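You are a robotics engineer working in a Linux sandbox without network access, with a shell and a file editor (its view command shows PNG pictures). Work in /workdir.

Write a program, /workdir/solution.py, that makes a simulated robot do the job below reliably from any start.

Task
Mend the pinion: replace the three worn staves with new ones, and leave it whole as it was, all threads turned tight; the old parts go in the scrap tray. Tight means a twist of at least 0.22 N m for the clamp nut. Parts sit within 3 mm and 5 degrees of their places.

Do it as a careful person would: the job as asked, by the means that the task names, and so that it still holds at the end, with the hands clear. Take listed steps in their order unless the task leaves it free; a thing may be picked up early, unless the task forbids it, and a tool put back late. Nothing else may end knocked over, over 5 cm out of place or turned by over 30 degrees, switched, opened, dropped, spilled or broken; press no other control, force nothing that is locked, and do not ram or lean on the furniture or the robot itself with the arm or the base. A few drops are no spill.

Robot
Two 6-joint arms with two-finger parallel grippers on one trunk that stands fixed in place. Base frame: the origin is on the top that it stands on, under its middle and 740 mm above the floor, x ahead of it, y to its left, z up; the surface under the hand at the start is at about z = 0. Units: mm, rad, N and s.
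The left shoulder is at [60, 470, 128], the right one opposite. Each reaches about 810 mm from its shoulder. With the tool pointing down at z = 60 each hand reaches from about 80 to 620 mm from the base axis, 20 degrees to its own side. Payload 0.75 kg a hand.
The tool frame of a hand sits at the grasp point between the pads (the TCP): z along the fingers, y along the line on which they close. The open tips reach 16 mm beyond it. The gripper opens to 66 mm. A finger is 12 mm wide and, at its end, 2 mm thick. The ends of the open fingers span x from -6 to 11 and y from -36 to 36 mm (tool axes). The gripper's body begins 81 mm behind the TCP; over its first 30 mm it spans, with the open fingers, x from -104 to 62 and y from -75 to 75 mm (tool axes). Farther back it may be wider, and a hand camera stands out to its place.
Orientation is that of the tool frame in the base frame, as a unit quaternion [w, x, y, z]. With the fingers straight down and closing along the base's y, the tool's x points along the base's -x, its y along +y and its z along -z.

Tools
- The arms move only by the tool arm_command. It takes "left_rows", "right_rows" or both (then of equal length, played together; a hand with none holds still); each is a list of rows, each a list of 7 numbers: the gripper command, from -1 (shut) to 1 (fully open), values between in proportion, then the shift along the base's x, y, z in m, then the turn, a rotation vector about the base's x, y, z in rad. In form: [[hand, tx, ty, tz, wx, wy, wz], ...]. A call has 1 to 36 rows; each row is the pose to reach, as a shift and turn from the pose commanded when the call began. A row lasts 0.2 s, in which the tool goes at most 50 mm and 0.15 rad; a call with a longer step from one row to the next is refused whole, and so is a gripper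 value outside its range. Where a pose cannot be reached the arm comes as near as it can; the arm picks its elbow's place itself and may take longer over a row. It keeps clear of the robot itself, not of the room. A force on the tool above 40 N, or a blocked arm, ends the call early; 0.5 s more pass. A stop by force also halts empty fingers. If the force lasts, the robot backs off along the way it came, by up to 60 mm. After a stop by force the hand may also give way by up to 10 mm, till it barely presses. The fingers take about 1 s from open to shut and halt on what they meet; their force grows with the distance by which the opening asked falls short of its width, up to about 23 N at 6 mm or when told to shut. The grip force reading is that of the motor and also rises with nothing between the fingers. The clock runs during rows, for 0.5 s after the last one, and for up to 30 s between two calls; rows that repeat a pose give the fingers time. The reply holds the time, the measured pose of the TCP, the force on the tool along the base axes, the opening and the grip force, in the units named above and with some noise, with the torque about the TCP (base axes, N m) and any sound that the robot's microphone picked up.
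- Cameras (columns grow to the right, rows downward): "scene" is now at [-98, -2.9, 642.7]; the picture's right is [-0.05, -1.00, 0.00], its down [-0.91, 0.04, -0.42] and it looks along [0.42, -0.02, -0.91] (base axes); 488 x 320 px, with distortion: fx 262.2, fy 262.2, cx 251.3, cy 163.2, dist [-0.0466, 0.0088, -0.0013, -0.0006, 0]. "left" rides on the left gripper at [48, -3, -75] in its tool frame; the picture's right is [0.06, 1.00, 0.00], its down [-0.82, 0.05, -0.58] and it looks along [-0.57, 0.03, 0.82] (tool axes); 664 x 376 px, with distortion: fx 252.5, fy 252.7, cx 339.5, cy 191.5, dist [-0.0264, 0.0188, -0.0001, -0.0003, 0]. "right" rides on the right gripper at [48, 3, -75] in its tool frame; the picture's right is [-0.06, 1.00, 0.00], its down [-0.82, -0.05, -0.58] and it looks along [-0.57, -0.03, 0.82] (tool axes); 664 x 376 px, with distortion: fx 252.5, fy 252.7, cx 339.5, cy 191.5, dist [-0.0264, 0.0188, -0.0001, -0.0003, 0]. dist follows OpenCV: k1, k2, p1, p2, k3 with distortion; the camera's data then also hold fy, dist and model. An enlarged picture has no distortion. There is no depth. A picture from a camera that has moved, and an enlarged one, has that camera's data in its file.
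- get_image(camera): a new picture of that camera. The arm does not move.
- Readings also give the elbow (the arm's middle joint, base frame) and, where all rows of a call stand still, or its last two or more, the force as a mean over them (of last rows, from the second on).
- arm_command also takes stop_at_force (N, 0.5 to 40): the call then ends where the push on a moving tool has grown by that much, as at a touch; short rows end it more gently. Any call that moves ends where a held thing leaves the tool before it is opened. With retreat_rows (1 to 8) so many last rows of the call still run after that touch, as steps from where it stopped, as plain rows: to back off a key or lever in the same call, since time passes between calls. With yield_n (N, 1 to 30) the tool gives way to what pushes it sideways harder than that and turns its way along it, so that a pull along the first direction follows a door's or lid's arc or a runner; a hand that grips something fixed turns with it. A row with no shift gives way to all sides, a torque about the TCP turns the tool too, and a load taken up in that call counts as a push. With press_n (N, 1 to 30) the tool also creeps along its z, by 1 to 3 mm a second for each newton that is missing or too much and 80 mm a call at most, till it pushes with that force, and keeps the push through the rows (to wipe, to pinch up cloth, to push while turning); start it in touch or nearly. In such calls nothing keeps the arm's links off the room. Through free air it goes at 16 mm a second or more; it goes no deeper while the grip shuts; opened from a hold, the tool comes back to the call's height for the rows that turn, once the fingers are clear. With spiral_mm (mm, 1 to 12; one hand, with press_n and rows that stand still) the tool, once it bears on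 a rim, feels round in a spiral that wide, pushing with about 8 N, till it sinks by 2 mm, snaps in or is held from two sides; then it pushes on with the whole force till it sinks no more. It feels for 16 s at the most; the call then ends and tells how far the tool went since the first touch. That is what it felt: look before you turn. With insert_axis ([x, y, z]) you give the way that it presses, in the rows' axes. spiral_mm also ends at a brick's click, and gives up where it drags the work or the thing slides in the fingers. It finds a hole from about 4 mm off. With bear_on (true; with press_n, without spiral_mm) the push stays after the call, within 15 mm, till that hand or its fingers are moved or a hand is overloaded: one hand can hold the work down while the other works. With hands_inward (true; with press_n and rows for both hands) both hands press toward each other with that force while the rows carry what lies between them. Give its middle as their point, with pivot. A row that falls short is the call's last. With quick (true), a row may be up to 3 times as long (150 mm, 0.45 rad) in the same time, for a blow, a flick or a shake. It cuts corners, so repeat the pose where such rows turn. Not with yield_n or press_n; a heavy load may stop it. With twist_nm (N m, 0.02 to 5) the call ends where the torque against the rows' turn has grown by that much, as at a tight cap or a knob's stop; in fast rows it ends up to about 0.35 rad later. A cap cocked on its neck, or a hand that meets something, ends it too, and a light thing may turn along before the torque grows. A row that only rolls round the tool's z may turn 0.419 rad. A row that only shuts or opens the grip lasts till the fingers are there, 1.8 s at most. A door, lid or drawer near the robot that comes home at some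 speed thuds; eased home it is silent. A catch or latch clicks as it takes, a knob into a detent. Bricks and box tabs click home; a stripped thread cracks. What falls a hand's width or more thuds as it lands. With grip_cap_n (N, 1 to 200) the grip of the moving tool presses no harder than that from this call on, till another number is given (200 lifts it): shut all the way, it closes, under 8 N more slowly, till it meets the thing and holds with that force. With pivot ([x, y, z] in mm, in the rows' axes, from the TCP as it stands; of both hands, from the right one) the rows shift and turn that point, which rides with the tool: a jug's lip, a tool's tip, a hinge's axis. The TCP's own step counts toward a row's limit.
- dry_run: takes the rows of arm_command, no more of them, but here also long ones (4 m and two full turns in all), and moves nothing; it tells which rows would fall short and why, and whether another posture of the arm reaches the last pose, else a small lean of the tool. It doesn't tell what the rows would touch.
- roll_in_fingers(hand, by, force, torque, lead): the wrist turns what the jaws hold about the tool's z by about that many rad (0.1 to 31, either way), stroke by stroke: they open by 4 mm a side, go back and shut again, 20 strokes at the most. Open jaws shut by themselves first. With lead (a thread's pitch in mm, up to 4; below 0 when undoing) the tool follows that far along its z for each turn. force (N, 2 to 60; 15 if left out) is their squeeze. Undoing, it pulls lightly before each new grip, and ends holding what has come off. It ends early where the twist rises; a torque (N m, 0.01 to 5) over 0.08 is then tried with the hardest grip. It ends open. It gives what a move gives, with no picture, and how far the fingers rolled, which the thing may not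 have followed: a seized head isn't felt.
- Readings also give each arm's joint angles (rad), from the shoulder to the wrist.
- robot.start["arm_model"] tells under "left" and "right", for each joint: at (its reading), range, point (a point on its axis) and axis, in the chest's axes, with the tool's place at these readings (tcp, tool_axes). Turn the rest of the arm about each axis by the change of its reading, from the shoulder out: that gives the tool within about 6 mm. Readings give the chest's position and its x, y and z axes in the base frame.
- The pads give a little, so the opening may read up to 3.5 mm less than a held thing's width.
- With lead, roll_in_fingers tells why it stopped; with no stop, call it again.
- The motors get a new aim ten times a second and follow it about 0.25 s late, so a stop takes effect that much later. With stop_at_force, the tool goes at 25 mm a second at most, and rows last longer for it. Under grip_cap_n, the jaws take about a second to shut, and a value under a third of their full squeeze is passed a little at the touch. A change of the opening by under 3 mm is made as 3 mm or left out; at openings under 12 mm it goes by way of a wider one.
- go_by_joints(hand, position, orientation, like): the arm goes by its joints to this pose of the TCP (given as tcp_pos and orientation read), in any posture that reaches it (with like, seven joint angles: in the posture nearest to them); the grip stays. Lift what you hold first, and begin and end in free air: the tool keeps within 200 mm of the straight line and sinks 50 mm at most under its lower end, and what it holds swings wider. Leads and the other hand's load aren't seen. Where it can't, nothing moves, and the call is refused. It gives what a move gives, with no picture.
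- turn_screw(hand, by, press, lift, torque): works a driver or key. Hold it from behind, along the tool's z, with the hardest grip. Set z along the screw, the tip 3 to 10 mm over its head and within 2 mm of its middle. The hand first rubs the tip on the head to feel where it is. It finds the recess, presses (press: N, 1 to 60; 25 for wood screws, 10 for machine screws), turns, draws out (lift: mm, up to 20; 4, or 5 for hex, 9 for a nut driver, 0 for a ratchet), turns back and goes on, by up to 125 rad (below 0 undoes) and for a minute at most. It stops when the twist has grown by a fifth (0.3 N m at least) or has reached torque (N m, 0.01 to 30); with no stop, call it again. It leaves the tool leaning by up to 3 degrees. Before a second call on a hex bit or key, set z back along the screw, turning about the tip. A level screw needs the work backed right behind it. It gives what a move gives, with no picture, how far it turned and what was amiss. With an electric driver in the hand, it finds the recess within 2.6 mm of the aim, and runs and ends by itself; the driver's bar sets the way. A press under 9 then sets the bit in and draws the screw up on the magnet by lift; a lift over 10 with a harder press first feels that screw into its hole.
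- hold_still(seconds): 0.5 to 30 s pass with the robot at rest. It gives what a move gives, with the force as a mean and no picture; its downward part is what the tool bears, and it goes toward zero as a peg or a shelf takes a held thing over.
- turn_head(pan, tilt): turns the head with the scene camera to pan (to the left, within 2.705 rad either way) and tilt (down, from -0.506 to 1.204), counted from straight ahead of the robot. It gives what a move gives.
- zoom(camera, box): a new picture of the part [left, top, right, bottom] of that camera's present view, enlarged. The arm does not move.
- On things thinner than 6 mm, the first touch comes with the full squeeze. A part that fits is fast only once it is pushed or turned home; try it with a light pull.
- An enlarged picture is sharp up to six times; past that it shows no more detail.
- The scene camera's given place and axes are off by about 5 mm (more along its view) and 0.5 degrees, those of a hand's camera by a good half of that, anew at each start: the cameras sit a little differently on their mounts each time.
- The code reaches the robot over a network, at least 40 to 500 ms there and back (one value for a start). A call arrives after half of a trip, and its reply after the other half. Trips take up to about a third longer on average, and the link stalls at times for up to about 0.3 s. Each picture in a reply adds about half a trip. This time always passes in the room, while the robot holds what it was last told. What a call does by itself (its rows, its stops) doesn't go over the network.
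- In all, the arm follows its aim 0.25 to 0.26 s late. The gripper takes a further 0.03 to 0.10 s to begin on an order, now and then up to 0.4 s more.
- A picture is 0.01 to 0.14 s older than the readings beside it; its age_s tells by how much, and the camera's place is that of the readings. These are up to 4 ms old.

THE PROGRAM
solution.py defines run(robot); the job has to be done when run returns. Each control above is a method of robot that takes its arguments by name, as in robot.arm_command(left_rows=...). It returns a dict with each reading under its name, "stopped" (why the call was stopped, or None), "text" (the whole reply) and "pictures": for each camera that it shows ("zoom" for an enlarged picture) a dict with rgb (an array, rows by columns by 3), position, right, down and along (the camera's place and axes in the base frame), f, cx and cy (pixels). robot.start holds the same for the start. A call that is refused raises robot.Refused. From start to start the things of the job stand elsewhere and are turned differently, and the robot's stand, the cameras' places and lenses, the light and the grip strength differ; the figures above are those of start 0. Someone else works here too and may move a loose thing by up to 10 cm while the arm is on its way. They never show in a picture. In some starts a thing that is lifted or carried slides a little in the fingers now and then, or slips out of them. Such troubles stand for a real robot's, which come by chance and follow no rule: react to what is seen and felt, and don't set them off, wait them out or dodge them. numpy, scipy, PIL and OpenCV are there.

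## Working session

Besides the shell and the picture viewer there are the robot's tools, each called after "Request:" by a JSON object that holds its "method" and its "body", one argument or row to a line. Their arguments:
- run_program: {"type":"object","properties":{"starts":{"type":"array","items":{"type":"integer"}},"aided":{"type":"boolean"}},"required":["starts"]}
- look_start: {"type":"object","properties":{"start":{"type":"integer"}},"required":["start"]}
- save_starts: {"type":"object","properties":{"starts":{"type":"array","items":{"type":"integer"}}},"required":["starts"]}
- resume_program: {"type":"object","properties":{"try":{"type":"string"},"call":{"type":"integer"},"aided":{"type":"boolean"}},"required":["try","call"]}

Start 0 reads:
clock: 0.0
left_tcp_pos: [297.5, 192.5, 325.6]
left_orientation: [-0.006, 0.001, 1.0, 0.008]
left_force: [-0.3, -0.4, 1.0]
left_wrist_torque: [-0.03, 0.0, -0.02]
left_width: 66.0
left_gripper_force: 0.1
left_joint angles: [0.862, 0.096, 0.0, 1.119, 0.0, 1.946, 0.86]
left_elbow: [116.9, 403.0, 420.9]
right_tcp_pos: [300.6, -469.5, 324.1]
right_orientation: [-0.008, -0.001, 1.0, -0.001]
right_force: [0.2, -0.3, -1.0]
right_wrist_torque: [-0.02, 0.06, 0.03]
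right_width: 66.0
right_gripper_force: 0.1
right_joint angles: [0.003, -0.332, 0.0, 1.588, -0.002, 1.902, 0.0]
right_elbow: [18.1, -470.0, 430.9]
chest position: [0.1, 0.1, 127.7]
chest axes: [[1.0, 0.0, 0.0], [0.0, 1.0, 0.0], [0.0, 0.0, 1.0]]
head pan, tilt: [-0.047, 1.136]
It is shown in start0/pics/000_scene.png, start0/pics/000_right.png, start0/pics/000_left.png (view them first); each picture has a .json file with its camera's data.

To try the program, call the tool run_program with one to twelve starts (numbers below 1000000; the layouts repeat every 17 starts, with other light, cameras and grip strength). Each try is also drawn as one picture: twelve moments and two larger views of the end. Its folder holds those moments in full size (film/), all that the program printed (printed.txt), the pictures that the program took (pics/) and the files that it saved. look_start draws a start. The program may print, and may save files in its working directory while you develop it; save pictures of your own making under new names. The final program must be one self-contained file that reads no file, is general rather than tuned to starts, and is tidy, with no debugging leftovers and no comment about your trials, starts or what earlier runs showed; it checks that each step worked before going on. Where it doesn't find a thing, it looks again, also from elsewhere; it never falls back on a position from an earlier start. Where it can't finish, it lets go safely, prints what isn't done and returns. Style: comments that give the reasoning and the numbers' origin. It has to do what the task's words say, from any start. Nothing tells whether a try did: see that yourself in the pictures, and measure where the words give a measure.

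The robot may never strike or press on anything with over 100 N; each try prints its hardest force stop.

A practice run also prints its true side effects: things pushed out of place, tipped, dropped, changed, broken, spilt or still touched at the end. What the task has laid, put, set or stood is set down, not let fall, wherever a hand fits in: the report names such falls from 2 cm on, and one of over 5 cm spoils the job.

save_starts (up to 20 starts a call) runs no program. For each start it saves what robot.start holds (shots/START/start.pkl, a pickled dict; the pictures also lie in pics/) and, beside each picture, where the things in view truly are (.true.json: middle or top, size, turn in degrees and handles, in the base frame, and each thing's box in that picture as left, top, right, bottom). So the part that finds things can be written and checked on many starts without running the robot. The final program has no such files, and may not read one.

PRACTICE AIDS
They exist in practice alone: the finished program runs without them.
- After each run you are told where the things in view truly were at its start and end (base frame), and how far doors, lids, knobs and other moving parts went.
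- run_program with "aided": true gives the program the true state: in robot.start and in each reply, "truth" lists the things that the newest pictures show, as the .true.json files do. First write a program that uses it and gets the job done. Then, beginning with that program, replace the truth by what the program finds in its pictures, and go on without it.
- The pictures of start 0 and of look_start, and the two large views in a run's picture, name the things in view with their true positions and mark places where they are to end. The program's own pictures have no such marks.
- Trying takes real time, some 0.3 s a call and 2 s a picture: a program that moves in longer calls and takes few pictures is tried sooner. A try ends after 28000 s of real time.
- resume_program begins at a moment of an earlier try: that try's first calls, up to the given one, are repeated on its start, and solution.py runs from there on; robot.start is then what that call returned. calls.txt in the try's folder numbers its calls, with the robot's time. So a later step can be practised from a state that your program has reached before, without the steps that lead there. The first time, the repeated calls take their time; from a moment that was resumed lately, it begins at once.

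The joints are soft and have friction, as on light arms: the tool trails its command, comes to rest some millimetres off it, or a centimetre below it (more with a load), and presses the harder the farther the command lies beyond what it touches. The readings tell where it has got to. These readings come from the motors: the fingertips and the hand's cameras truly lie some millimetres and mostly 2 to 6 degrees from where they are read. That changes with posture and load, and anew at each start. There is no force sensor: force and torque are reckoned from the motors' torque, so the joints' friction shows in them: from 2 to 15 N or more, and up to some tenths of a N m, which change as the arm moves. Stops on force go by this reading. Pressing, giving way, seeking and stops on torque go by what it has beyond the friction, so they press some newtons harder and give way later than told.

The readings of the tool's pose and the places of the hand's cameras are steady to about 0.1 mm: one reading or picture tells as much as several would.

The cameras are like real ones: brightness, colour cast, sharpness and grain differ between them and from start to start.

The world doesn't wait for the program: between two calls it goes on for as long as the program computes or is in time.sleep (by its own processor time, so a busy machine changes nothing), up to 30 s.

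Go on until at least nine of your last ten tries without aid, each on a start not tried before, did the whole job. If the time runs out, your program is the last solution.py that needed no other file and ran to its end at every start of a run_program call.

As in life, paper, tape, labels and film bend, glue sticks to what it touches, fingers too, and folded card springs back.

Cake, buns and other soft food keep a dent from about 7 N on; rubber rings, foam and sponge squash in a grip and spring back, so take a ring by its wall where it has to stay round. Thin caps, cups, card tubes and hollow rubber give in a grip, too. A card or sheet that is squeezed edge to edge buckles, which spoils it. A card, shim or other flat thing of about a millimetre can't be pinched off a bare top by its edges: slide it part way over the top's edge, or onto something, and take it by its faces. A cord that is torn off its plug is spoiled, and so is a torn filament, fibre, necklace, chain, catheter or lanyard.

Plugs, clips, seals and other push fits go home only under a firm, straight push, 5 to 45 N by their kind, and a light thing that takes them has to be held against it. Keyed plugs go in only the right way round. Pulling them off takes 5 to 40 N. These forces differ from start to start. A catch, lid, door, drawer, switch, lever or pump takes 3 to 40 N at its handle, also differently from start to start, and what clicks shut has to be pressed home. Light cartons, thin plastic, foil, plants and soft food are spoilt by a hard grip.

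```bash
cd /workdir; ls -laR . | head -50; cat start0/pics/*.json; nproc; free -g; python3 -c "import numpy, scipy, cv2, PIL; print(numpy.__version__, scipy.__version__, cv2.__version__, PIL.__version__)"; python3 --version
```

```text
.:
total 16
drwxr-xr-x  4 agent agent 4096 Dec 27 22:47 .
drwxr-xr-x 22 root  root  4096 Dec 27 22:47 ..
drwxr-xr-x  2 agent agent 4096 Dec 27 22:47 pics
drwxr-xr-x  3 agent agent 4096 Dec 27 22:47 start0

./pics:
total 8
drwxr-xr-x 2 agent agent 4096 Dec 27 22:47 .
drwxr-xr-x 4 agent agent 4096 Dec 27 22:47 ..

./start0:
total 12
drwxr-xr-x 3 agent agent 4096 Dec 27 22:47 .
drwxr-xr-x 4 agent agent 4096 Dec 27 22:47 ..
drwxr-xr-x 2 agent agent 4096 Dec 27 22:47 pics

./start0/pics:
total 920
drwxr-xr-x 2 agent agent   4096 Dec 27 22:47 .
drwxr-xr-x 3 agent agent   4096 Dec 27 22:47 ..
-rw-r--r-- 1 agent agent    275 Jan  1  1970 000_left.json
-rw-r--r-- 1 agent agent 346064 Jan  1  1970 000_left.png
-rw-r--r-- 1 agent agent    278 Jan  1  1970 000_right.json
-rw-r--r-- 1 agent agent 322563 Jan  1  1970 000_right.png
-rw-r--r-- 1 agent agent    275 Jan  1  1970 000_scene.json
-rw-r--r-- 1 agent agent 245764 Jan  1  1970 000_scene.png
{"position": [251.6, 188.8, 401.8], "right": [-0.0564, 0.9983, 0.0164], "down": [0.8235, 0.0373, 0.5661], "along": [0.5645, 0.0455, -0.8242], "f": 252.5, "cx": 339.5, "cy": 191.5, "fy": 252.7, "dist": [-0.0264, 0.0188, -0.0001, -0.0003, 0], "model": "radial", "age_s": 0.034}{"position": [253.9, -466.4, 400.1], "right": [0.0596, 0.9982, -0.0016], "down": [0.8254, -0.0483, 0.5625], "along": [0.5614, -0.0349, -0.8268], "f": 252.5, "cx": 339.5, "cy": 191.5, "fy": 252.7, "dist": [-0.0264, 0.0188, -0.0001, -0.0003, 0], "model": "radial", "age_s": 0.024}{"position": [-98.0, -2.9, 642.7], "right": [-0.0471, -0.9989,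 0.0], "down": [-0.9063, 0.0427, -0.4205], "along": [0.4201, -0.0198, -0.9073], "f": 262.2, "cx": 251.3, "cy": 163.2, "fy": 262.2, "dist": [-0.0466, 0.0088, -0.0013, -0.0006, 0], "model": "radial", "age_s": 0.041}2
               total        used        free      shared  buff/cache   available
Mem:               3           0           3           0           0           3
Swap:              0           0           0
2.3.5 1.16.1 4.12.0 12.3.0
Python 3.13.15
```

View /workdir/start0/pics/000_scene.png

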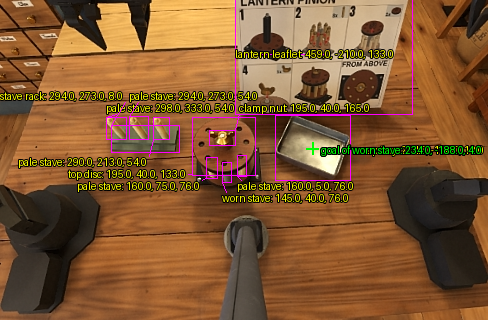

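View /workdir/start0/pics/000_right.png

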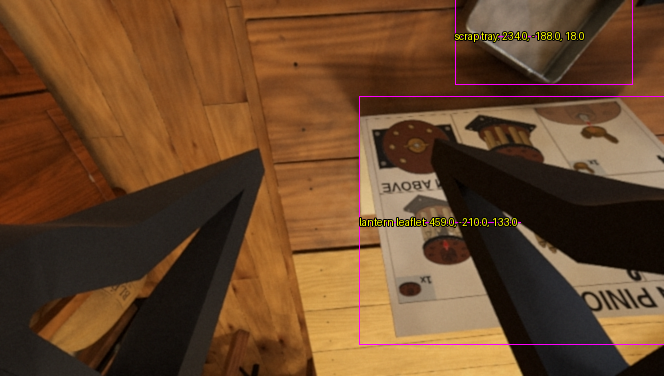

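View /workdir/start0/pics/000_left.png

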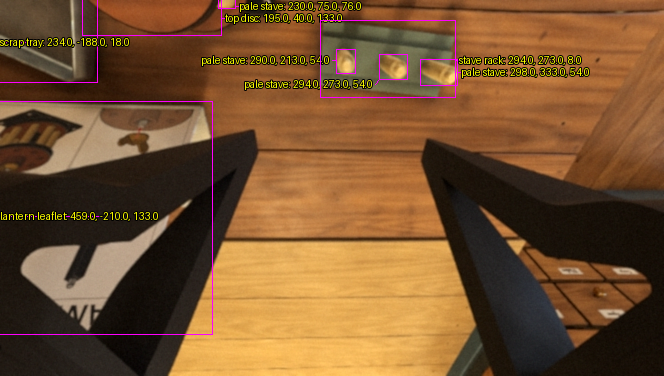

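Request:
{"method": "save_starts", "body": {
  "starts": [0,1,2,3,4,5,6,7,8,9,10,11,12,13,14,15,16]
}}

```text
shots/0: start.pkl, pics/000_scene.true.json, pics/000_right.true.json, pics/000_left.true.json
shots/1: start.pkl, pics/000_scene.true.json, pics/000_right.true.json, pics/000_left.true.json
shots/2: start.pkl, pics/000_scene.true.json, pics/000_right.true.json, pics/000_left.true.json
shots/3: start.pkl, pics/000_scene.true.json, pics/000_right.true.json, pics/000_left.true.json
shots/4: start.pkl, pics/000_scene.true.json, pics/000_right.true.json, pics/000_left.true.json
shots/5: start.pkl, pics/000_scene.true.json, pics/000_right.true.json, pics/000_left.true.json
shots/6: start.pkl, pics/000_scene.true.json, pics/000_right.true.json, pics/000_left.true.json
shots/7: start.pkl, pics/000_scene.true.json, pics/000_right.true.json, pics/000_left.true.json
shots/8: start.pkl, pics/000_scene.true.json, pics/000_right.true.json, pics/000_left.true.json
shots/9: start.pkl, pics/000_scene.true.json, pics/000_right.true.json, pics/000_left.true.json
shots/10: start.pkl, pics/000_scene.true.json, pics/000_right.true.json, pics/000_left.true.json
shots/11: start.pkl, pics/000_scene.true.json, pics/000_right.true.json, pics/000_left.true.json
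shots/12: start.pkl, pics/000_scene.true.json, pics/000_right.true.json, pics/000_left.true.json
shots/13: start.pkl, pics/000_scene.true.json, pics/000_right.true.json, pics/000_left.true.json
shots/14: start.pkl, pics/000_scene.true.json, pics/000_right.true.json, pics/000_left.true.json
shots/15: start.pkl, pics/000_scene.true.json, pics/000_right.true.json, pics/000_left.true.json
shots/16: start.pkl, pics/000_scene.true.json, pics/000_right.true.json, pics/000_left.true.json
```

Request:
{"method": "look_start", "body": {
  "start": 1
}}

```text
clock: 0.0
left_tcp_pos: [271.7, 101.6, 325.0]
left_orientation: [-0.005, 0.001, 1.0, 0.009]
left_force: [-0.8, -1.0, -0.3]
left_wrist_torque: [0.0, 0.02, 0.03]
left_width: 65.9
left_gripper_force: 0.1
left_joint angles: [1.049, 0.363, 0.0, 0.733, 0.002, 2.066, 1.045]
left_elbow: [140.9, 328.9, 387.0]
right_tcp_pos: [257.8, -130.1, 325.2]
right_orientation: [-0.005, -0.004, 1.0, -0.008]
right_force: [0.5, 0.6, -0.5]
right_wrist_torque: [0.04, 0.01, -0.01]
right_width: 65.9
right_gripper_force: 0.1
right_joint angles: [1.044, 0.208, 0.0, 0.967, 0.002, 1.986, 1.035]
right_elbow: [120.9, -366.1, 409.0]
chest position: [-0.1, 0.0, 127.9]
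chest axes: [[1.0, 0.0004, 0.0], [-0.0004, 1.0, 0.0], [0.0, 0.0, 1.0]]
head pan, tilt: [-0.187, 0.925]
pictures: runs/002_start1/pics/000_scene.png, runs/002_start1/pics/000_right.png, runs/002_start1/pics/000_left.png
```

```bash
cd /workdir; cat shots/0/pics/000_scene.true.json; echo; python3 -c "
import pickle, numpy as np
d=pickle.load(open('shots/0/start.pkl','rb'))
for k,v in d.items():
    if k=='pictures':
        for c,p in v.items():
            print(c,{kk:(vv if kk!='rgb' else vv.shape) for kk,vv in p.items()})
    else: print(k,repr(v))
"
```

```text
{"time_s": 0.0, "things": [{"name": "pale stave", "centre": [298.0, 333.0, 54.0], "size": [20.0, 20.0, 96.0], "yaw": -94.0, "tilt": 0, "foot_top_z": [6.0, 102.0], "box": [106, 117, 126, 139]}, {"name": "pale stave", "centre": [230.0, 75.0, 76.0], "size": [20.0, 20.0, 96.0], "yaw": -90.0, "tilt": 0, "foot_top_z": [28.0, 124.0]}, {"name": "pale stave", "centre": [294.0, 273.0, 54.0], "size": [20.0, 20.0, 96.0], "yaw": -94.0, "tilt": 0, "foot_top_z": [6.0, 102.0], "box": [129, 116, 148, 139]}, {"name": "pale stave", "centre": [160.0, 75.0, 76.0], "size": [20.0, 20.0, 96.0], "yaw": -90.0, "tilt": 0, "foot_top_z": [28.0, 124.0], "box": [206, 157, 217, 178]}, {"name": "pale stave", "centre": [290.0, 213.0, 54.0], "size": [20.0, 20.0, 96.0], "yaw": -94.0, "tilt": 0, "foot_top_z": [6.0, 102.0], "box": [153, 117, 169, 139]}, {"name": "pale stave", "centre": [160.0, 5.0, 76.0], "size": [20.0, 20.0, 96.0], "yaw": -90.0, "tilt": 0, "foot_top_z": [28.0, 124.0], "box": [237, 155, 246, 176]}, {"name": "top disc", "centre": [195.0, 40.0, 133.0], "size": [139.0, 139.0, 38.0], "yaw": -90.0, "tilt": 0, "foot_top_z": [114.0, 152.0], "box": [192, 117, 255, 175]}, {"name": "clamp nut", "centre": [195.0, 40.0, 165.0], "size": [54.0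, 33.0, 25.0], "yaw": -90.0, "tilt": 0, "foot_top_z": [152.0, 177.0], "box": [209, 130, 235, 145]}, {"name": "worn stave", "centre": [145.0, 40.0, 76.0], "size": [20.0, 20.0, 96.0], "yaw": -90.0, "tilt": 0, "foot_top_z": [28.0, 124.0], "box": [222, 162, 231, 182]}, {"name": "scrap", "top": [234.0, -188.0, 4.0], "size": [164.0, 124.0], "yaw": -118.0}, {"name": "stave rack", "centre": [294.0, 273.0, 8.0], "size": [180.0, 80.0, 16.0], "yaw": -94.0, "tilt": 0, "foot_top_z": [0.0, 16.0], "box": [111, 125, 179, 152]}, {"name": "lantern leaflet", "centre": [459.0, -210.0, 133.0], "size": [420.0, 193.0, 265.0], "yaw": -90.0, "tilt": 0, "foot_top_z": [0.0, 265.0], "box": [235, -8, 412, 114]}, {"name": "scrap tray", "centre": [234.0, -188.0, 18.0], "size": [170.0, 130.0, 35.0], "yaw": -118.0, "tilt": 0, "foot_top_z": [0.0, 35.0], "box": [275, 115, 350, 180]}]}
stopped None
text 'clock: 0.0\nleft_tcp_pos: [297.5, 192.5, 325.6]\nleft_orientation: [-0.006, 0.001, 1.0, 0.008]\nleft_force: [-0.3, -0.4, 1.0]\nleft_wrist_torque: [-0.03, 0.0, -0.02]\nleft_width: 66.0\nleft_gripper_force: 0.1\nleft_joint angles: [0.862, 0.096, 0.0, 1.119, 0.0, 1.946, 0.86]\nleft_elbow: [116.9, 403.0, 420.9]\nright_tcp_pos: [300.6, -469.5, 324.1]\nright_orientation: [-0.008, -0.001, 1.0, -0.001]\nright_force: [0.2, -0.3, -1.0]\nright_wrist_torque: [-0.02, 0.06, 0.03]\nright_width: 66.0\nright_gripper_force: 0.1\nright_joint angles: [0.003, -0.332, 0.0, 1.588, -0.002, 1.902, 0.0]\nright_elbow: [18.1, -470.0, 430.9]\nchest position: [0.1, 0.1, 127.7]\nchest axes: [[1.0, 0.0, 0.0], [0.0, 1.0, 0.0], [0.0, 0.0, 1.0]]\nhead pan, tilt: [-0.047, 1.136]'
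clock 0.0
left_tcp_pos [297.5, 192.5, 325.6]
left_orientation [-0.006, 0.001, 1.0, 0.008]
left_force [-0.3, -0.4, 1.0]
left_wrist_torque [-0.03, 0.0, -0.02]
left_width 66.0
left_gripper_force 0.1
left_joint angles [0.862, 0.096, 0.0, 1.119, 0.0, 1.946, 0.86]
left_elbow [116.9, 403.0, 420.9]
right_tcp_pos [300.6, -469.5, 324.1]
right_orientation [-0.008, -0.001, 1.0, -0.001]
right_force [0.2, -0.3, -1.0]
right_wrist_torque [-0.02, 0.06, 0.03]
right_width 66.0
right_gripper_force 0.1
right_joint angles [0.003, -0.332, 0.0, 1.588, -0.002, 1.902, 0.0]
right_elbow [18.1, -470.0, 430.9]
chest position [0.1, 0.1, 127.7]
chest axes [[1.0, 0.0, 0.0], [0.0, 1.0, 0.0], [0.0, 0.0, 1.0]]
head pan, tilt [-0.047, 1.136]
scene {'position': array([-98. ,  -2.9, 642.7]), 'right': array([-0.0471, -0.9989,  0.    ]), 'down': array([-0.9063,  0.0427, -0.4205]), 'along': array([ 0.4201, -0.0198, -0.9073]), 'f': 262.2, 'cx': 251.3, 'cy': 163.2, 'fy': 262.2, 'dist': array([-0.0466,  0.0088, -0.0013, -0.0006,  0.    ]), 'model': 'radial', 'age_s': 0.041, 'rgb': (320, 488, 3)}
right {'position': array([ 253.9, -466.4,  400.1]), 'right': array([ 0.0596,  0.9982, -0.0016]), 'down': array([ 0.8254, -0.0483,  0.5625]), 'along': array([ 0.5614, -0.0349, -0.8268]), 'f': 252.5, 'cx': 339.5, 'cy': 191.5, 'fy': 252.7, 'dist': array([-0.0264,  0.0188, -0.0001, -0.0003,  0.    ]), 'model': 'radial', 'age_s': 0.024, 'rgb': (376, 664, 3)}
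left {'position': array([251.6, 188.8, 401.8]), 'right': array([-0.0564,  0.9983,  0.0164]), 'down': array([0.8235, 0.0373, 0.5661]), 'along': array([ 0.5645,  0.0455, -0.8242]), 'f': 252.5, 'cx': 339.5, 'cy': 191.5, 'fy': 252.7, 'dist': array([-0.0264,  0.0188, -0.0001, -0.0003,  0.    ]), 'model': 'radial', 'age_s': 0.034, 'rgb': (376, 664, 3)}
arm_model {'left': {'at': [0.86307, 0.09582, 0.00017, 1.11928, -0.00017, 1.94639, 0.86027], 'range': [[-3.05433, 3.05433], [-1.81514, 1.22173], [0.0, 0.0], [0.03491, 3.10669], [-3.05433, 3.05433], [-1.8326, 2.19911], [-3.05433, 3.05433]], 'point': [[60.0, 470.0, -48.0], [60.0, 470.0, 0.0], [60.0, 470.0, 0.0], [117.2, 403.2, 293.0], [239.1, 260.7, 362.6], [300.0, 189.5, 397.4], [298.7, 191.1, 292.7]], 'axis': [[0.0, 0.0, -1.0], [0.7598, 0.6502, 0.0], [0.0, 0.0, 0.0], [0.7598, 0.6502, 0.0], [-0.6095, 0.7122, -0.3482], [0.7597, 0.6502, 0.0002], [0.0128, -0.0152, 0.9998]], 'slides': [False, False, False, False, False, False, False], 'tcp': [297.5, 192.5, 197.7], 'tool_axes': [[-0.9999, 0.0018, 0.012], [0.002, 0.9999, 0.0152], [-0.012, 0.0152, -0.9998]]}, 'right': {'at': [0.00332, -0.33214, 0.0, 1.58808, -0.00157, 1.90223, 0.00017], 'range': [[-3.05433, 3.05433], [-1.81514, 1.22173], [0.0, 0.0], [0.03491, 3.10669], [-3.05433, 3.05433], [-1.8326, 2.19911], [-3.05433, 3.05433]], 'point': [[60.0, -470.0, -48.0], [60.0, -470.0, 0.0], [60.0, -470.0, 0.0], [18.5, -470.1, 303.1], [208.6, -469.5, 365.0], [303.7, -469.2, 396.0], [302.0, -469.4, 291.2]], 'axis': [[0.0, 0.0, 1.0], [-0.0033, 1.0, 0.0], [0.0, 0.0, 0.0], [-0.0033, 1.0, 0.0], [0.9508, 0.0031, 0.3097], [-0.0028, 1.0, -0.0015], [-0.0165, -0.0016, -0.9999]], 'slides': [False, False, False, False, False, False, False], 'tcp': [300.5, -469.5, 196.2], 'tool_axes': [[-0.9999, -0.0017, 0.0157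], [-0.0017, 1.0, -0.0016], [-0.0157, -0.0016, -0.9999]]}}
```

```bash
cd /workdir; python3 -c "
import pickle, numpy as np
from PIL import Image
ims=[]
for s in range(17):
    d=pickle.load(open(f'shots/{s}/start.pkl','rb'))
    ims.append(d['pictures']['scene']['rgb'])
H,W=ims[0].shape[:2]
for part in range(2):
    M=np.zeros((H*3,W*3,3),np.uint8)
    for i,im in enumerate(ims[part*9:part*9+9]):
        M[(i//3)*H:(i//3+1)*H,(i%3)*W:(i%3+1)*W]=im
    Image.fromarray(M).save(f'pics/scenes{part}.png')
"
```

```text
(no output)
```

View /workdir/pics/scenes0.png

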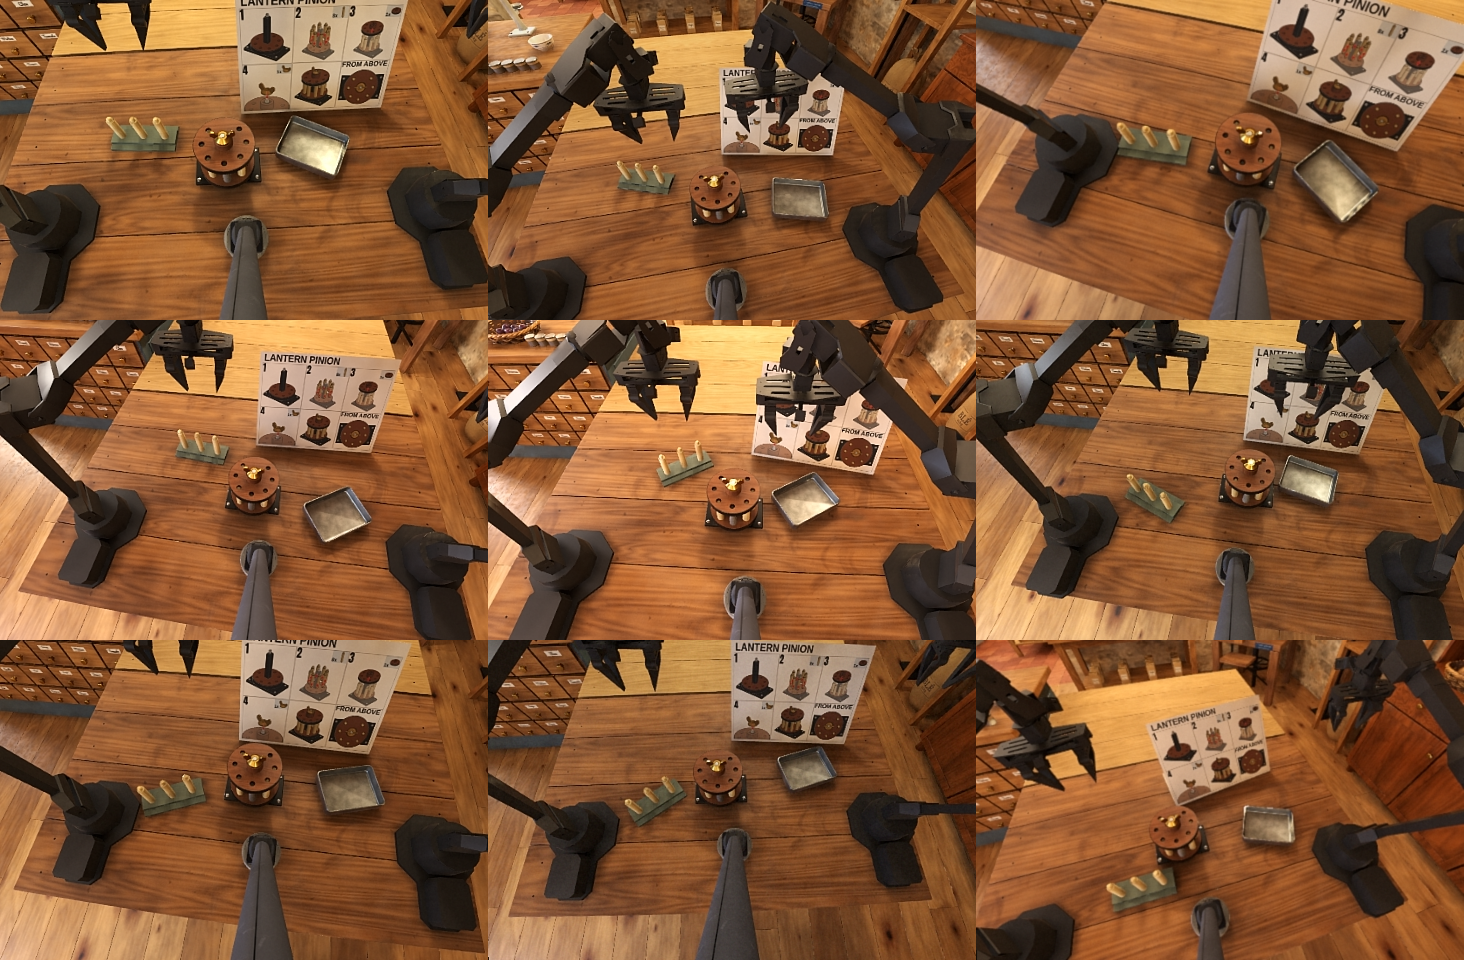

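View /workdir/pics/scenes1.png

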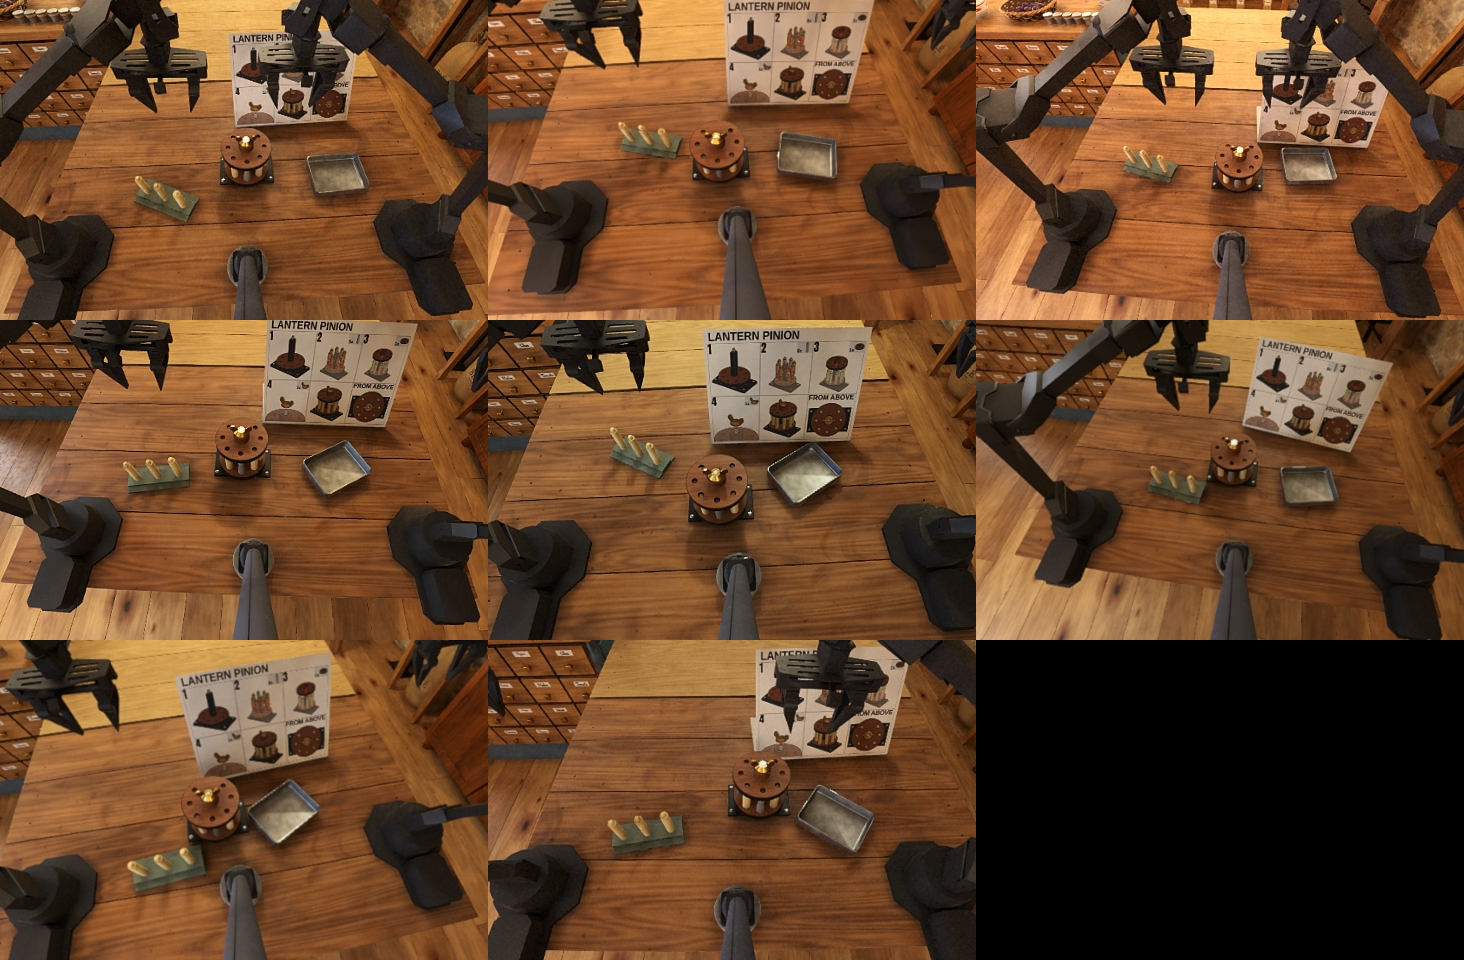

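```bash
cd /workdir; python3 -c "
import json,pickle,numpy as np
for s in range(17):
    th={}
    allt=[]
    for c in ('scene','left','right'):
        for t in json.load(open(f'shots/{s}/pics/000_{c}.true.json'))['things']:
            k=(t['name'],tuple(t.get('centre',t.get('top'))))
            if k not in th: th[k]=t
    d=pickle.load(open(f'shots/{s}/start.pkl','rb'))
    print('==',s,'L',d['left_tcp_pos'],'R',d['right_tcp_pos'],'head',d['head pan, tilt'],'cam',d['pictures']['scene']['position'],d['pictures']['scene']['f'],d['pictures']['left']['f'])
    for n in ('top disc','clamp nut','stave rack','scrap tray','lantern leaflet'):
        for k,t in th.items():
            if k[0]==n: print('   ',n,t['centre'],t['size'],t['yaw'],end=';')
    print()
    c=[t for k,t in th.items() if k[0]=='top disc'][0]['centre']
    print('    ',[(k[0][:4],round(np.degrees(np.arctan2(k[1][1]-c[1],k[1][0]-c[0]))),round(np.hypot(k[1][1]-c[1],k[1][0]-c[0]),1)) for k,t in th.items() if 'stave' in k[0] and k[1][2]==76], set(k[0] for k in th))
" | sed 's/np.float64//g'
```

```text
== 0 L [297.5, 192.5, 325.6] R [300.6, -469.5, 324.1] head [-0.047, 1.136] cam [-98.   -2.9 642.7] 262.2 252.5
    top disc [195.0, 40.0, 133.0] [139.0, 139.0, 38.0] -90.0;    clamp nut [195.0, 40.0, 165.0] [54.0, 33.0, 25.0] -90.0;    stave rack [294.0, 273.0, 8.0] [180.0, 80.0, 16.0] -94.0;    scrap tray [234.0, -188.0, 18.0] [170.0, 130.0, 35.0] -118.0;    lantern leaflet [459.0, -210.0, 133.0] [420.0, 193.0, 265.0] -90.0;
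     [('pale', 45, (49.5)), ('pale', 135, (49.5)), ('pale', -135, (49.5)), ('worn', 180, (50.0))] {'worn stave', 'scrap', 'stave rack', 'pale stave', 'lantern leaflet', 'top disc', 'clamp nut', 'scrap tray'}
== 1 L [271.7, 101.6, 325.0] R [257.8, -130.1, 325.2] head [-0.187, 0.925] cam [-85.  -14.1 657.4] 224.6 252.5
    top disc [245.0, -10.0, 133.0] [139.0, 139.0, 38.0] -90.0;    clamp nut [245.0, -10.0, 165.0] [54.0, 33.0, 25.0] -90.0;    stave rack [384.0, 223.0, 8.0] [180.0, 80.0, 16.0] -108.0;    scrap tray [218.0, -265.0, 18.0] [170.0, 130.0, 35.0] -106.0;    lantern leaflet [510.0, -273.0, 133.0] [420.0, 193.0, 265.0] -101.0;
     [('pale', -90, (50.0)), ('pale', 45, (49.5)), ('pale', 135, (49.5)), ('pale', -135, (49.5)), ('worn', -45, (49.5)), ('worn', 90, (50.0)), ('worn', 180, (50.0))] {'worn stave', 'scrap', 'stave rack', 'pale stave', 'lantern leaflet', 'top disc', 'clamp nut', 'scrap tray'}
== 2 L [326.9, 375.2, 326.4] R [300.4, -470.6, 324.2] head [0.265, 1.201] cam [-104.8   14.9  638.9] 267.6 252.5
    top disc [145.0, 40.0, 133.0] [139.0, 139.0, 38.0] -90.0;    clamp nut [145.0, 40.0, 165.0] [54.0, 33.0, 25.0] -90.0;    stave rack [128.0, 277.0, 8.0] [180.0, 80.0, 16.0] -83.0;    lantern leaflet [401.0, -137.0, 133.0] [420.0, 193.0, 265.0] -96.0;
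     [('pale', 135, (49.5)), ('pale', -135, (49.5)), ('worn', 180, (50.0))] {'worn stave', 'scrap', 'stave rack', 'pale stave', 'lantern leaflet', 'top disc', 'clamp nut'}
== 3 L [307.1, 177.0, 325.3] R [300.6, -469.6, 324.2] head [0.133, 1.073] cam [-94.    8.8 646.7] 220.1 252.5
    top disc [195.0, 40.0, 133.0] [139.0, 139.0, 38.0] -90.0;    clamp nut [195.0, 40.0, 165.0] [54.0, 33.0, 25.0] -90.0;    stave rack [349.0, 247.0, 8.0] [180.0, 80.0, 16.0] -95.0;    scrap tray [164.0, -217.0, 18.0] [170.0, 130.0, 35.0] -60.0;    lantern leaflet [511.0, -145.0, 133.0] [420.0, 193.0, 265.0] -87.0;
     [('pale', 135, (49.5)), ('pale', -135, (49.5)), ('worn', 180, (50.0))] {'worn stave', 'scrap', 'stave rack', 'pale stave', 'lantern leaflet', 'top disc', 'clamp nut', 'scrap tray'}
== 4 L [308.2, 175.6, 324.9] R [272.0, -95.2, 325.0] head [0.044, 0.986] cam [-87.6   3.1 652.8] 241.8 252.5
    top disc [245.0, 40.0, 133.0] [139.0, 139.0, 38.0] -90.0;    clamp nut [245.0, 40.0, 165.0] [54.0, 33.0, 25.0] -90.0;    stave rack [407.0, 220.0, 8.0] [180.0, 80.0, 16.0] -59.0;    scrap tray [289.0, -172.0, 18.0] [170.0, 130.0, 35.0] -59.0;    lantern leaflet [536.0, -228.0, 133.0] [420.0, 193.0, 265.0] -100.0;
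     [('pale', -90, (50.0)), ('pale', 45, (49.5)), ('pale', 135, (49.5)), ('pale', -135, (49.5)), ('worn', -45, (49.5)), ('worn', 90, (50.0)), ('worn', 180, (50.0))] {'worn stave', 'scrap', 'stave rack', 'pale stave', 'lantern leaflet', 'top disc', 'clamp nut', 'scrap tray'}
== 5 L [309.8, 172.1, 325.5] R [273.7, -91.0, 324.5] head [0.133, 1.058] cam [-92.9   8.9 647.8] 225.9 252.5
    top disc [245.0, -10.0, 133.0] [139.0, 139.0, 38.0] -90.0;    clamp nut [245.0, -10.0, 165.0] [54.0, 33.0, 25.0] -90.0;    stave rack [174.0, 275.0, 8.0] [180.0, 80.0, 16.0] -111.0;    scrap tray [300.0, -205.0, 18.0] [170.0, 130.0, 35.0] -105.0;    lantern leaflet [544.0, -191.0, 133.0] [420.0, 193.0, 265.0] -91.0;
     [('pale', -90, (50.0)), ('pale', 45, (49.5)), ('pale', 135, (49.5)), ('pale', -135, (49.5)), ('worn', -45, (49.5)), ('worn', 90, (50.0)), ('worn', 180, (50.0))] {'worn stave', 'scrap', 'stave rack', 'pale stave', 'lantern leaflet', 'top disc', 'clamp nut', 'scrap tray'}
== 6 L [281.5, 215.8, 325.7] R [300.4, -470.3, 324.5] head [0.129, 1.201] cam [-103.3    7.4  638.9] 235.3 252.5
    top disc [195.0, 40.0, 133.0] [139.0, 139.0, 38.0] -90.0;    clamp nut [195.0, 40.0, 165.0] [54.0, 33.0, 25.0] -90.0;    stave rack [137.0, 274.0, 8.0] [180.0, 80.0, 16.0] -68.0;    scrap tray [213.0, -235.0, 18.0] [170.0, 130.0, 35.0] -75.0;    lantern leaflet [453.0, -101.0, 133.0] [420.0, 193.0, 265.0] -91.0;
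     [('pale', 45, (49.5)), ('pale', 135, (49.5)), ('pale', -135, (49.5)), ('worn', -45, (49.5)), ('worn', 180, (50.0))] {'worn stave', 'scrap', 'stave rack', 'pale stave', 'lantern leaflet', 'top disc', 'clamp nut', 'scrap tray'}
== 7 L [302.4, 183.6, 325.5] R [300.4, -469.7, 324.1] head [-0.04, 1.201] cam [-102.9   -2.2  638.9] 209.4 252.5
    top disc [195.0, 40.0, 133.0] [139.0, 139.0, 38.0] -90.0;    clamp nut [195.0, 40.0, 165.0] [54.0, 33.0, 25.0] -90.0;    stave rack [157.0, 250.0, 8.0] [180.0, 80.0, 16.0] -55.0;    scrap tray [253.0, -251.0, 18.0] [170.0, 130.0, 35.0] -74.0;    lantern leaflet [474.0, -215.0, 133.0] [420.0, 193.0, 265.0] -94.0;
     [('pale', 45, (49.5)), ('pale', 135, (49.5)), ('pale', -135, (49.5)), ('worn', -45, (49.5)), ('worn', 180, (50.0))] {'worn stave', 'scrap', 'stave rack', 'pale stave', 'lantern leaflet', 'top disc', 'clamp nut', 'scrap tray'}
== 8 L [294.0, 198.1, 326.0] R [300.2, -470.2, 324.1] head [-0.29, 0.951] cam [-88.4 -21.3 655.4] 207.1 252.5
    top disc [245.0, 40.0, 133.0] [139.0, 139.0, 38.0] -90.0;    clamp nut [245.0, 40.0, 165.0] [54.0, 33.0, 25.0] -90.0;    stave rack [134.0, 170.0, 8.0] [180.0, 80.0, 16.0] -89.0;    scrap tray [221.0, -259.0, 18.0] [170.0, 130.0, 35.0] -113.0;
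     [('pale', 45, (49.5)), ('pale', 135, (49.5)), ('pale', -135, (49.5)), ('worn', -45, (49.5)), ('worn', 90, (50.0)), ('worn', 180, (50.0))] {'worn stave', 'scrap', 'stave rack', 'pale stave', 'top disc', 'clamp nut', 'scrap tray'}
== 9 L [258.5, 131.0, 325.6] R [267.3, -110.5, 324.7] head [-0.047, 1.004] cam [-88.7  -3.3 651.6] 232.2 252.5
    top disc [295.0, -10.0, 133.0] [139.0, 139.0, 38.0] -90.0;    clamp nut [295.0, -10.0, 165.0] [54.0, 33.0, 25.0] -90.0;    stave rack [204.0, 234.0, 8.0] [180.0, 80.0, 16.0] -114.0;    scrap tray [257.0, -291.0, 18.0] [170.0, 130.0, 35.0] -88.0;    lantern leaflet [582.0, -183.0, 133.0] [420.0, 193.0, 265.0] -88.0;
     [('pale', -90, (50.0)), ('pale', 45, (49.5)), ('pale', 135, (49.5)), ('pale', -135, (49.5)), ('worn', -45, (49.5)), ('worn', 90, (50.0)), ('worn', 180, (50.0))] {'worn stave', 'scrap', 'stave rack', 'pale stave', 'lantern leaflet', 'top disc', 'clamp nut', 'scrap tray'}
== 10 L [282.1, 214.8, 326.1] R [300.1, -470.3, 324.1] head [-0.061, 1.148] cam [-98.9  -3.7 642. ] 229.9 252.5
    top disc [195.0, 40.0, 133.0] [139.0, 139.0, 38.0] -90.0;    clamp nut [195.0, 40.0, 165.0] [54.0, 33.0, 25.0] -90.0;    stave rack [277.0, 257.0, 8.0] [180.0, 80.0, 16.0] -103.0;    scrap tray [197.0, -220.0, 18.0] [170.0, 130.0, 35.0] -103.0;    lantern leaflet [501.0, -204.0, 133.0] [420.0, 193.0, 265.0] -92.0;
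     [('pale', 45, (49.5)), ('pale', 135, (49.5)), ('pale', -135, (49.5)), ('worn', 180, (50.0))] {'worn stave', 'scrap', 'stave rack', 'pale stave', 'lantern leaflet', 'top disc', 'clamp nut', 'scrap tray'}
== 11 L [259.9, 128.4, 325.0] R [269.3, -104.2, 324.9] head [0.056, 1.023] cam [-90.1   3.9 650.2] 209.7 252.5
    top disc [245.0, -10.0, 133.0] [139.0, 139.0, 38.0] -90.0;    clamp nut [245.0, -10.0, 165.0] [54.0, 33.0, 25.0] -90.0;    stave rack [263.0, 296.0, 8.0] [180.0, 80.0, 16.0] -103.0;    scrap tray [294.0, -250.0, 18.0] [170.0, 130.0, 35.0] -86.0;    lantern leaflet [493.0, -291.0, 133.0] [420.0, 193.0, 265.0] -90.0;
     [('pale', -90, (50.0)), ('pale', 45, (49.5)), ('pale', 135, (49.5)), ('pale', -135, (49.5)), ('worn', -45, (49.5)), ('worn', 90, (50.0)), ('worn', 180, (50.0))] {'worn stave', 'scrap', 'stave rack', 'pale stave', 'lantern leaflet', 'top disc', 'clamp nut', 'scrap tray'}
== 12 L [275.1, 223.6, 326.2] R [300.4, -469.6, 324.3] head [0.037, 1.112] cam [-96.2   2.4 644.2] 241.2 252.5
    top disc [295.0, 40.0, 133.0] [139.0, 139.0, 38.0] -90.0;    clamp nut [295.0, 40.0, 165.0] [54.0, 33.0, 25.0] -90.0;    stave rack [233.0, 288.0, 8.0] [180.0, 80.0, 16.0] -81.0;    scrap tray [275.0, -242.0, 18.0] [170.0, 130.0, 35.0] -61.0;    lantern leaflet [551.0, -229.0, 133.0] [420.0, 193.0, 265.0] -90.0;
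     [('pale', -90, (50.0)), ('pale', 45, (49.5)), ('pale', 135, (49.5)), ('pale', -135, (49.5)), ('worn', -45, (49.5)), ('worn', 90, (50.0)), ('worn', 180, (50.0))] {'worn stave', 'scrap', 'stave rack', 'pale stave', 'lantern leaflet', 'top disc', 'clamp nut', 'scrap tray'}
== 13 L [289.3, 204.9, 325.5] R [300.4, -469.2, 324.0] head [-0.044, 1.07] cam [-93.1  -2.9 647. ] 265.4 252.5
    top disc [195.0, 40.0, 133.0] [139.0, 139.0, 38.0] -90.0;    clamp nut [195.0, 40.0, 165.0] [54.0, 33.0, 25.0] -90.0;    stave rack [355.0, 272.0, 8.0] [180.0, 80.0, 16.0] -118.0;    scrap tray [265.0, -191.0, 18.0] [170.0, 130.0, 35.0] -59.0;    lantern leaflet [482.0, -146.0, 133.0] [420.0, 193.0, 265.0] -91.0;
     [('pale', 135, (49.5)), ('pale', -135, (49.5)), ('worn', 180, (50.0))] {'worn stave', 'scrap', 'stave rack', 'pale stave', 'lantern leaflet', 'top disc', 'clamp nut', 'scrap tray'}
== 14 L [257.5, 133.8, 325.1] R [300.2, -470.3, 324.0] head [0.138, 1.068] cam [-93.7   9.3 647.1] 217.7 252.5
    top disc [295.0, 40.0, 133.0] [139.0, 139.0, 38.0] -90.0;    clamp nut [295.0, 40.0, 165.0] [54.0, 33.0, 25.0] -90.0;    stave rack [209.0, 216.0, 8.0] [180.0, 80.0, 16.0] -98.0;    scrap tray [266.0, -213.0, 18.0] [170.0, 130.0, 35.0] -80.0;
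     [('pale', -90, (50.0)), ('pale', 45, (49.5)), ('pale', 135, (49.5)), ('pale', -135, (49.5)), ('worn', 90, (50.0)), ('worn', 180, (50.0))] {'worn stave', 'scrap', 'stave rack', 'pale stave', 'top disc', 'clamp nut', 'scrap tray'}
== 15 L [280.9, 216.6, 325.8] R [300.2, -470.6, 323.9] head [-0.185, 1.086] cam [-95.3 -12.1 646. ] 240.5 252.5
    top disc [195.0, 40.0, 133.0] [139.0, 139.0, 38.0] -90.0;    clamp nut [195.0, 40.0, 165.0] [54.0, 33.0, 25.0] -90.0;    stave rack [85.0, 178.0, 8.0] [180.0, 80.0, 16.0] -85.0;    lantern leaflet [443.0, -132.0, 133.0] [420.0, 193.0, 265.0] -85.0;
     [('pale', 45, (49.5)), ('pale', 135, (49.5)), ('pale', -135, (49.5)), ('worn', -45, (49.5)), ('worn', 180, (50.0))] {'worn stave', 'scrap', 'stave rack', 'pale stave', 'lantern leaflet', 'top disc', 'clamp nut'}
== 16 L [300.3, 471.3, 323.9] R [258.1, -130.5, 325.6] head [-0.016, 1.044] cam [-91.3  -1.2 648.8] 265.3 252.5
    top disc [295.0, -60.0, 133.0] [139.0, 139.0, 38.0] -90.0;    clamp nut [295.0, -60.0, 165.0] [54.0, 33.0, 25.0] -90.0;    stave rack [191.0, 230.0, 8.0] [180.0, 80.0, 16.0] -80.0;    scrap tray [227.0, -260.0, 18.0] [170.0, 130.0, 35.0] -126.0;    lantern leaflet [545.0, -263.0, 133.0] [420.0, 193.0, 265.0] -86.0;
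     [('pale', -90, (50.0)), ('pale', 45, (49.5)), ('pale', 135, (49.5)), ('pale', -135, (49.5)), ('worn', -45, (49.5)), ('worn', 90, (50.0)), ('worn', 180, (50.0))] {'worn stave', 'scrap', 'stave rack', 'pale stave', 'lantern leaflet', 'top disc', 'clamp nut', 'scrap tray'}
```

```bash
cd /workdir; cat > solution.py <<'EOF'
import numpy as np
def proj(p, P):
    d = np.array(P, float) - p['position']
    z = d @ p['along']
    return p['cx'] + p['f'] * (d @ p['right']) / z, p['cy'] + p['f'] * (d @ p['down']) / z
def run(robot):
    s = robot.start
    print(s['truth'])
    print([m for m in dir(robot) if not m.startswith('_')])
    for box in ([235,0,412,116],[235,10,325,70],[305,10,395,70],[235,55,325,115],[305,55,395,115],[180,110,270,190],[100,105,190,165],[270,110,360,185]):
        r = robot.zoom(camera='scene', box=box)
        print({k:(v if k!='rgb' else v.shape) for k,v in r['pictures']['zoom'].items()}, r['clock'] if 'clock' in r else None)
    print(r['text'], r.keys())
EOF
```

```text
(no output)
```

Request:
{"method": "run_program", "body": {
  "starts": [0],
  "aided": true
}}

```text
start 0: the program ran to its end; ended at 2 s after 8 calls; force stops 0; side effects: none; picture: runs/003_start0/film.png
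truly, at the start (base frame, mm): pale stave middle [298.0, 333.0, 54.0], turned -94.0 degrees; pale stave middle [230.0, 75.0, 76.0], turned -90.0 degrees; pale stave middle [294.0, 273.0, 54.0], turned -94.0 degrees; pale stave middle [160.0, 75.0, 76.0], turned -90.0 degrees; pale stave middle [290.0, 213.0, 54.0], turned -94.0 degrees; pale stave middle [160.0, 5.0, 76.0], turned -90.0 degrees; top disc middle [195.0, 40.0, 133.0], turned -90.0 degrees; clamp nut middle [195.0, 40.0, 165.0], turned -90.0 degrees; worn stave middle [145.0, 40.0, 76.0], turned -90.0 degrees; scrap top [234.0, -188.0, 4.0], turned -118.0 degrees; stave rack middle [294.0, 273.0, 8.0], turned -94.0 degrees; lantern leaflet middle [459.0, -210.0, 133.0], turned -90.0 degrees; scrap tray middle [234.0, -188.0, 18.0], turned -118.0 degrees
truly, at the end (base frame, mm): pale stave middle [298.0, 333.0, 54.0], turned -94.0 degrees; pale stave middle [230.0, 75.0, 76.0], turned -90.0 degrees; pale stave middle [294.0, 273.0, 54.0], turned -94.0 degrees; pale stave middle [160.0, 75.0, 76.0], turned -90.0 degrees; pale stave middle [290.0, 213.0, 54.0], turned -94.0 degrees; pale stave middle [160.0, 5.0, 76.0], turned -90.0 degrees; top disc middle [195.0, 40.0, 133.0], turned -90.0 degrees; clamp nut middle [195.0, 40.0, 165.0], turned -90.0 degrees; worn stave middle [145.0, 40.0, 76.0], turned -90.0 degrees; scrap top [234.0, -188.0, 4.0], turned -118.0 degrees; stave rack middle [294.0, 273.0, 8.0], turned -94.0 degrees; lantern leaflet middle [459.0, -210.0, 133.0], turned -90.0 degrees; scrap tray middle [234.0, -188.0, 18.0], turned -118.0 degrees
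t', 'centre': [459.0, -210.0, 133.0], 'size': [420.0, 193.0, 265.0], 'yaw': -90.0, 'tilt': 0, 'foot_top_z': [0.0, 265.0]}, {'name': 'scrap tray', 'centre': [234.0, -188.0, 18.0], 'size': [170.0, 130.0, 35.0], 'yaw': -118.0, 'tilt': 0, 'foot_top_z': [0.0, 35.0]}]
['Refused', 'start']
{'position': array([-98. ,  -2.9, 642.7]), 'right': array([-0.0471, -0.9989,  0.    ]), 'down': array([-0.9063,  0.0427, -0.4205]), 'along': array([ 0.4201, -0.0198, -0.9073]), 'f': 696.2, 'cx': 45.3, 'cy': 446.5, 'age_s': 0.032, 'rgb': (321, 488, 3)} None
{'position': array([-98. ,  -2.9, 642.7]), 'right': array([-0.0471, -0.9989,  0.    ]), 'down': array([-0.9063,  0.0427, -0.4205]), 'along': array([ 0.4201, -0.0198, -0.9073]), 'f': 1354.4, 'cx': 92.6, 'cy': 804.3, 'age_s': 0.043, 'rgb': (321, 488, 3)} None
{'position': array([-98. ,  -2.9, 642.7]), 'right': array([-0.0471, -0.9989,  0.    ]), 'down': array([-0.9063,  0.0427, -0.4205]), 'along': array([ 0.4201, -0.0198, -0.9073]), 'f': 1330.2, 'cx': -268.2, 'cy': 797.0, 'age_s': 0.02, 'rgb': (321, 488, 3)} None
{'position': array([-98. ,  -2.9, 642.7]), 'right': array([-0.0471, -0.9989,  0.    ]), 'down': array([-0.9063,  0.0427, -0.4205]), 'along': array([ 0.4201, -0.0198, -0.9073]), 'f': 1379.6, 'cx': 90.9, 'cy': 574.7, 'age_s': 0.021, 'rgb': (321, 488, 3)} None
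{'position': array([-98. ,  -2.9, 642.7]), 'right': array([-0.0471, -0.9989,  0.    ]), 'down': array([-0.9063,  0.0427, -0.4205]), 'along': array([ 0.4201, -0.0198, -0.9073]), 'f': 1358.2, 'cx': -275.8, 'cy': 571.2, 'age_s': 0.032, 'rgb': (321, 488, 3)} None
{'position': array([-98. ,  -2.9, 642.7]), 'right': array([-0.0471, -0.9989,  0.    ]), 'down': array([-0.9063,  0.0427, -0.4205]), 'along': array([ 0.4201, -0.0198, -0.9073]), 'f': 1048.9, 'cx': 349.6, 'cy': 213.3, 'age_s': 0.043, 'rgb': (321, 488, 3)} None
{'position': array([-98. ,  -2.9, 642.7]), 'right': array([-0.0471, -0.9989,  0.    ]), 'down': array([-0.9063,  0.0427, -0.4205]), 'along': array([ 0.4201, -0.0198, -0.9073]), 'f': 1381.5, 'cx': 810.6, 'cy': 310.8, 'age_s': 0.044, 'rgb': (321, 488, 3)} None
{'position': array([-98. ,  -2.9, 642.7]), 'right': array([-0.0471, -0.9989,  0.    ]), 'down': array([-0.9063,  0.0427, -0.4205]), 'along': array([ 0.4201, -0.0198, -0.9073]), 'f': 1112.8, 'cx': -28.8, 'cy': 227.4, 'age_s': 0.022, 'rgb': (321, 488, 3)} None
4.24 times; it has an f, cx and cy of its own dict_keys(['stopped', 'text', '4.24 times; it has an f, cx and cy of its own', 'truth', 'pictures'])
```

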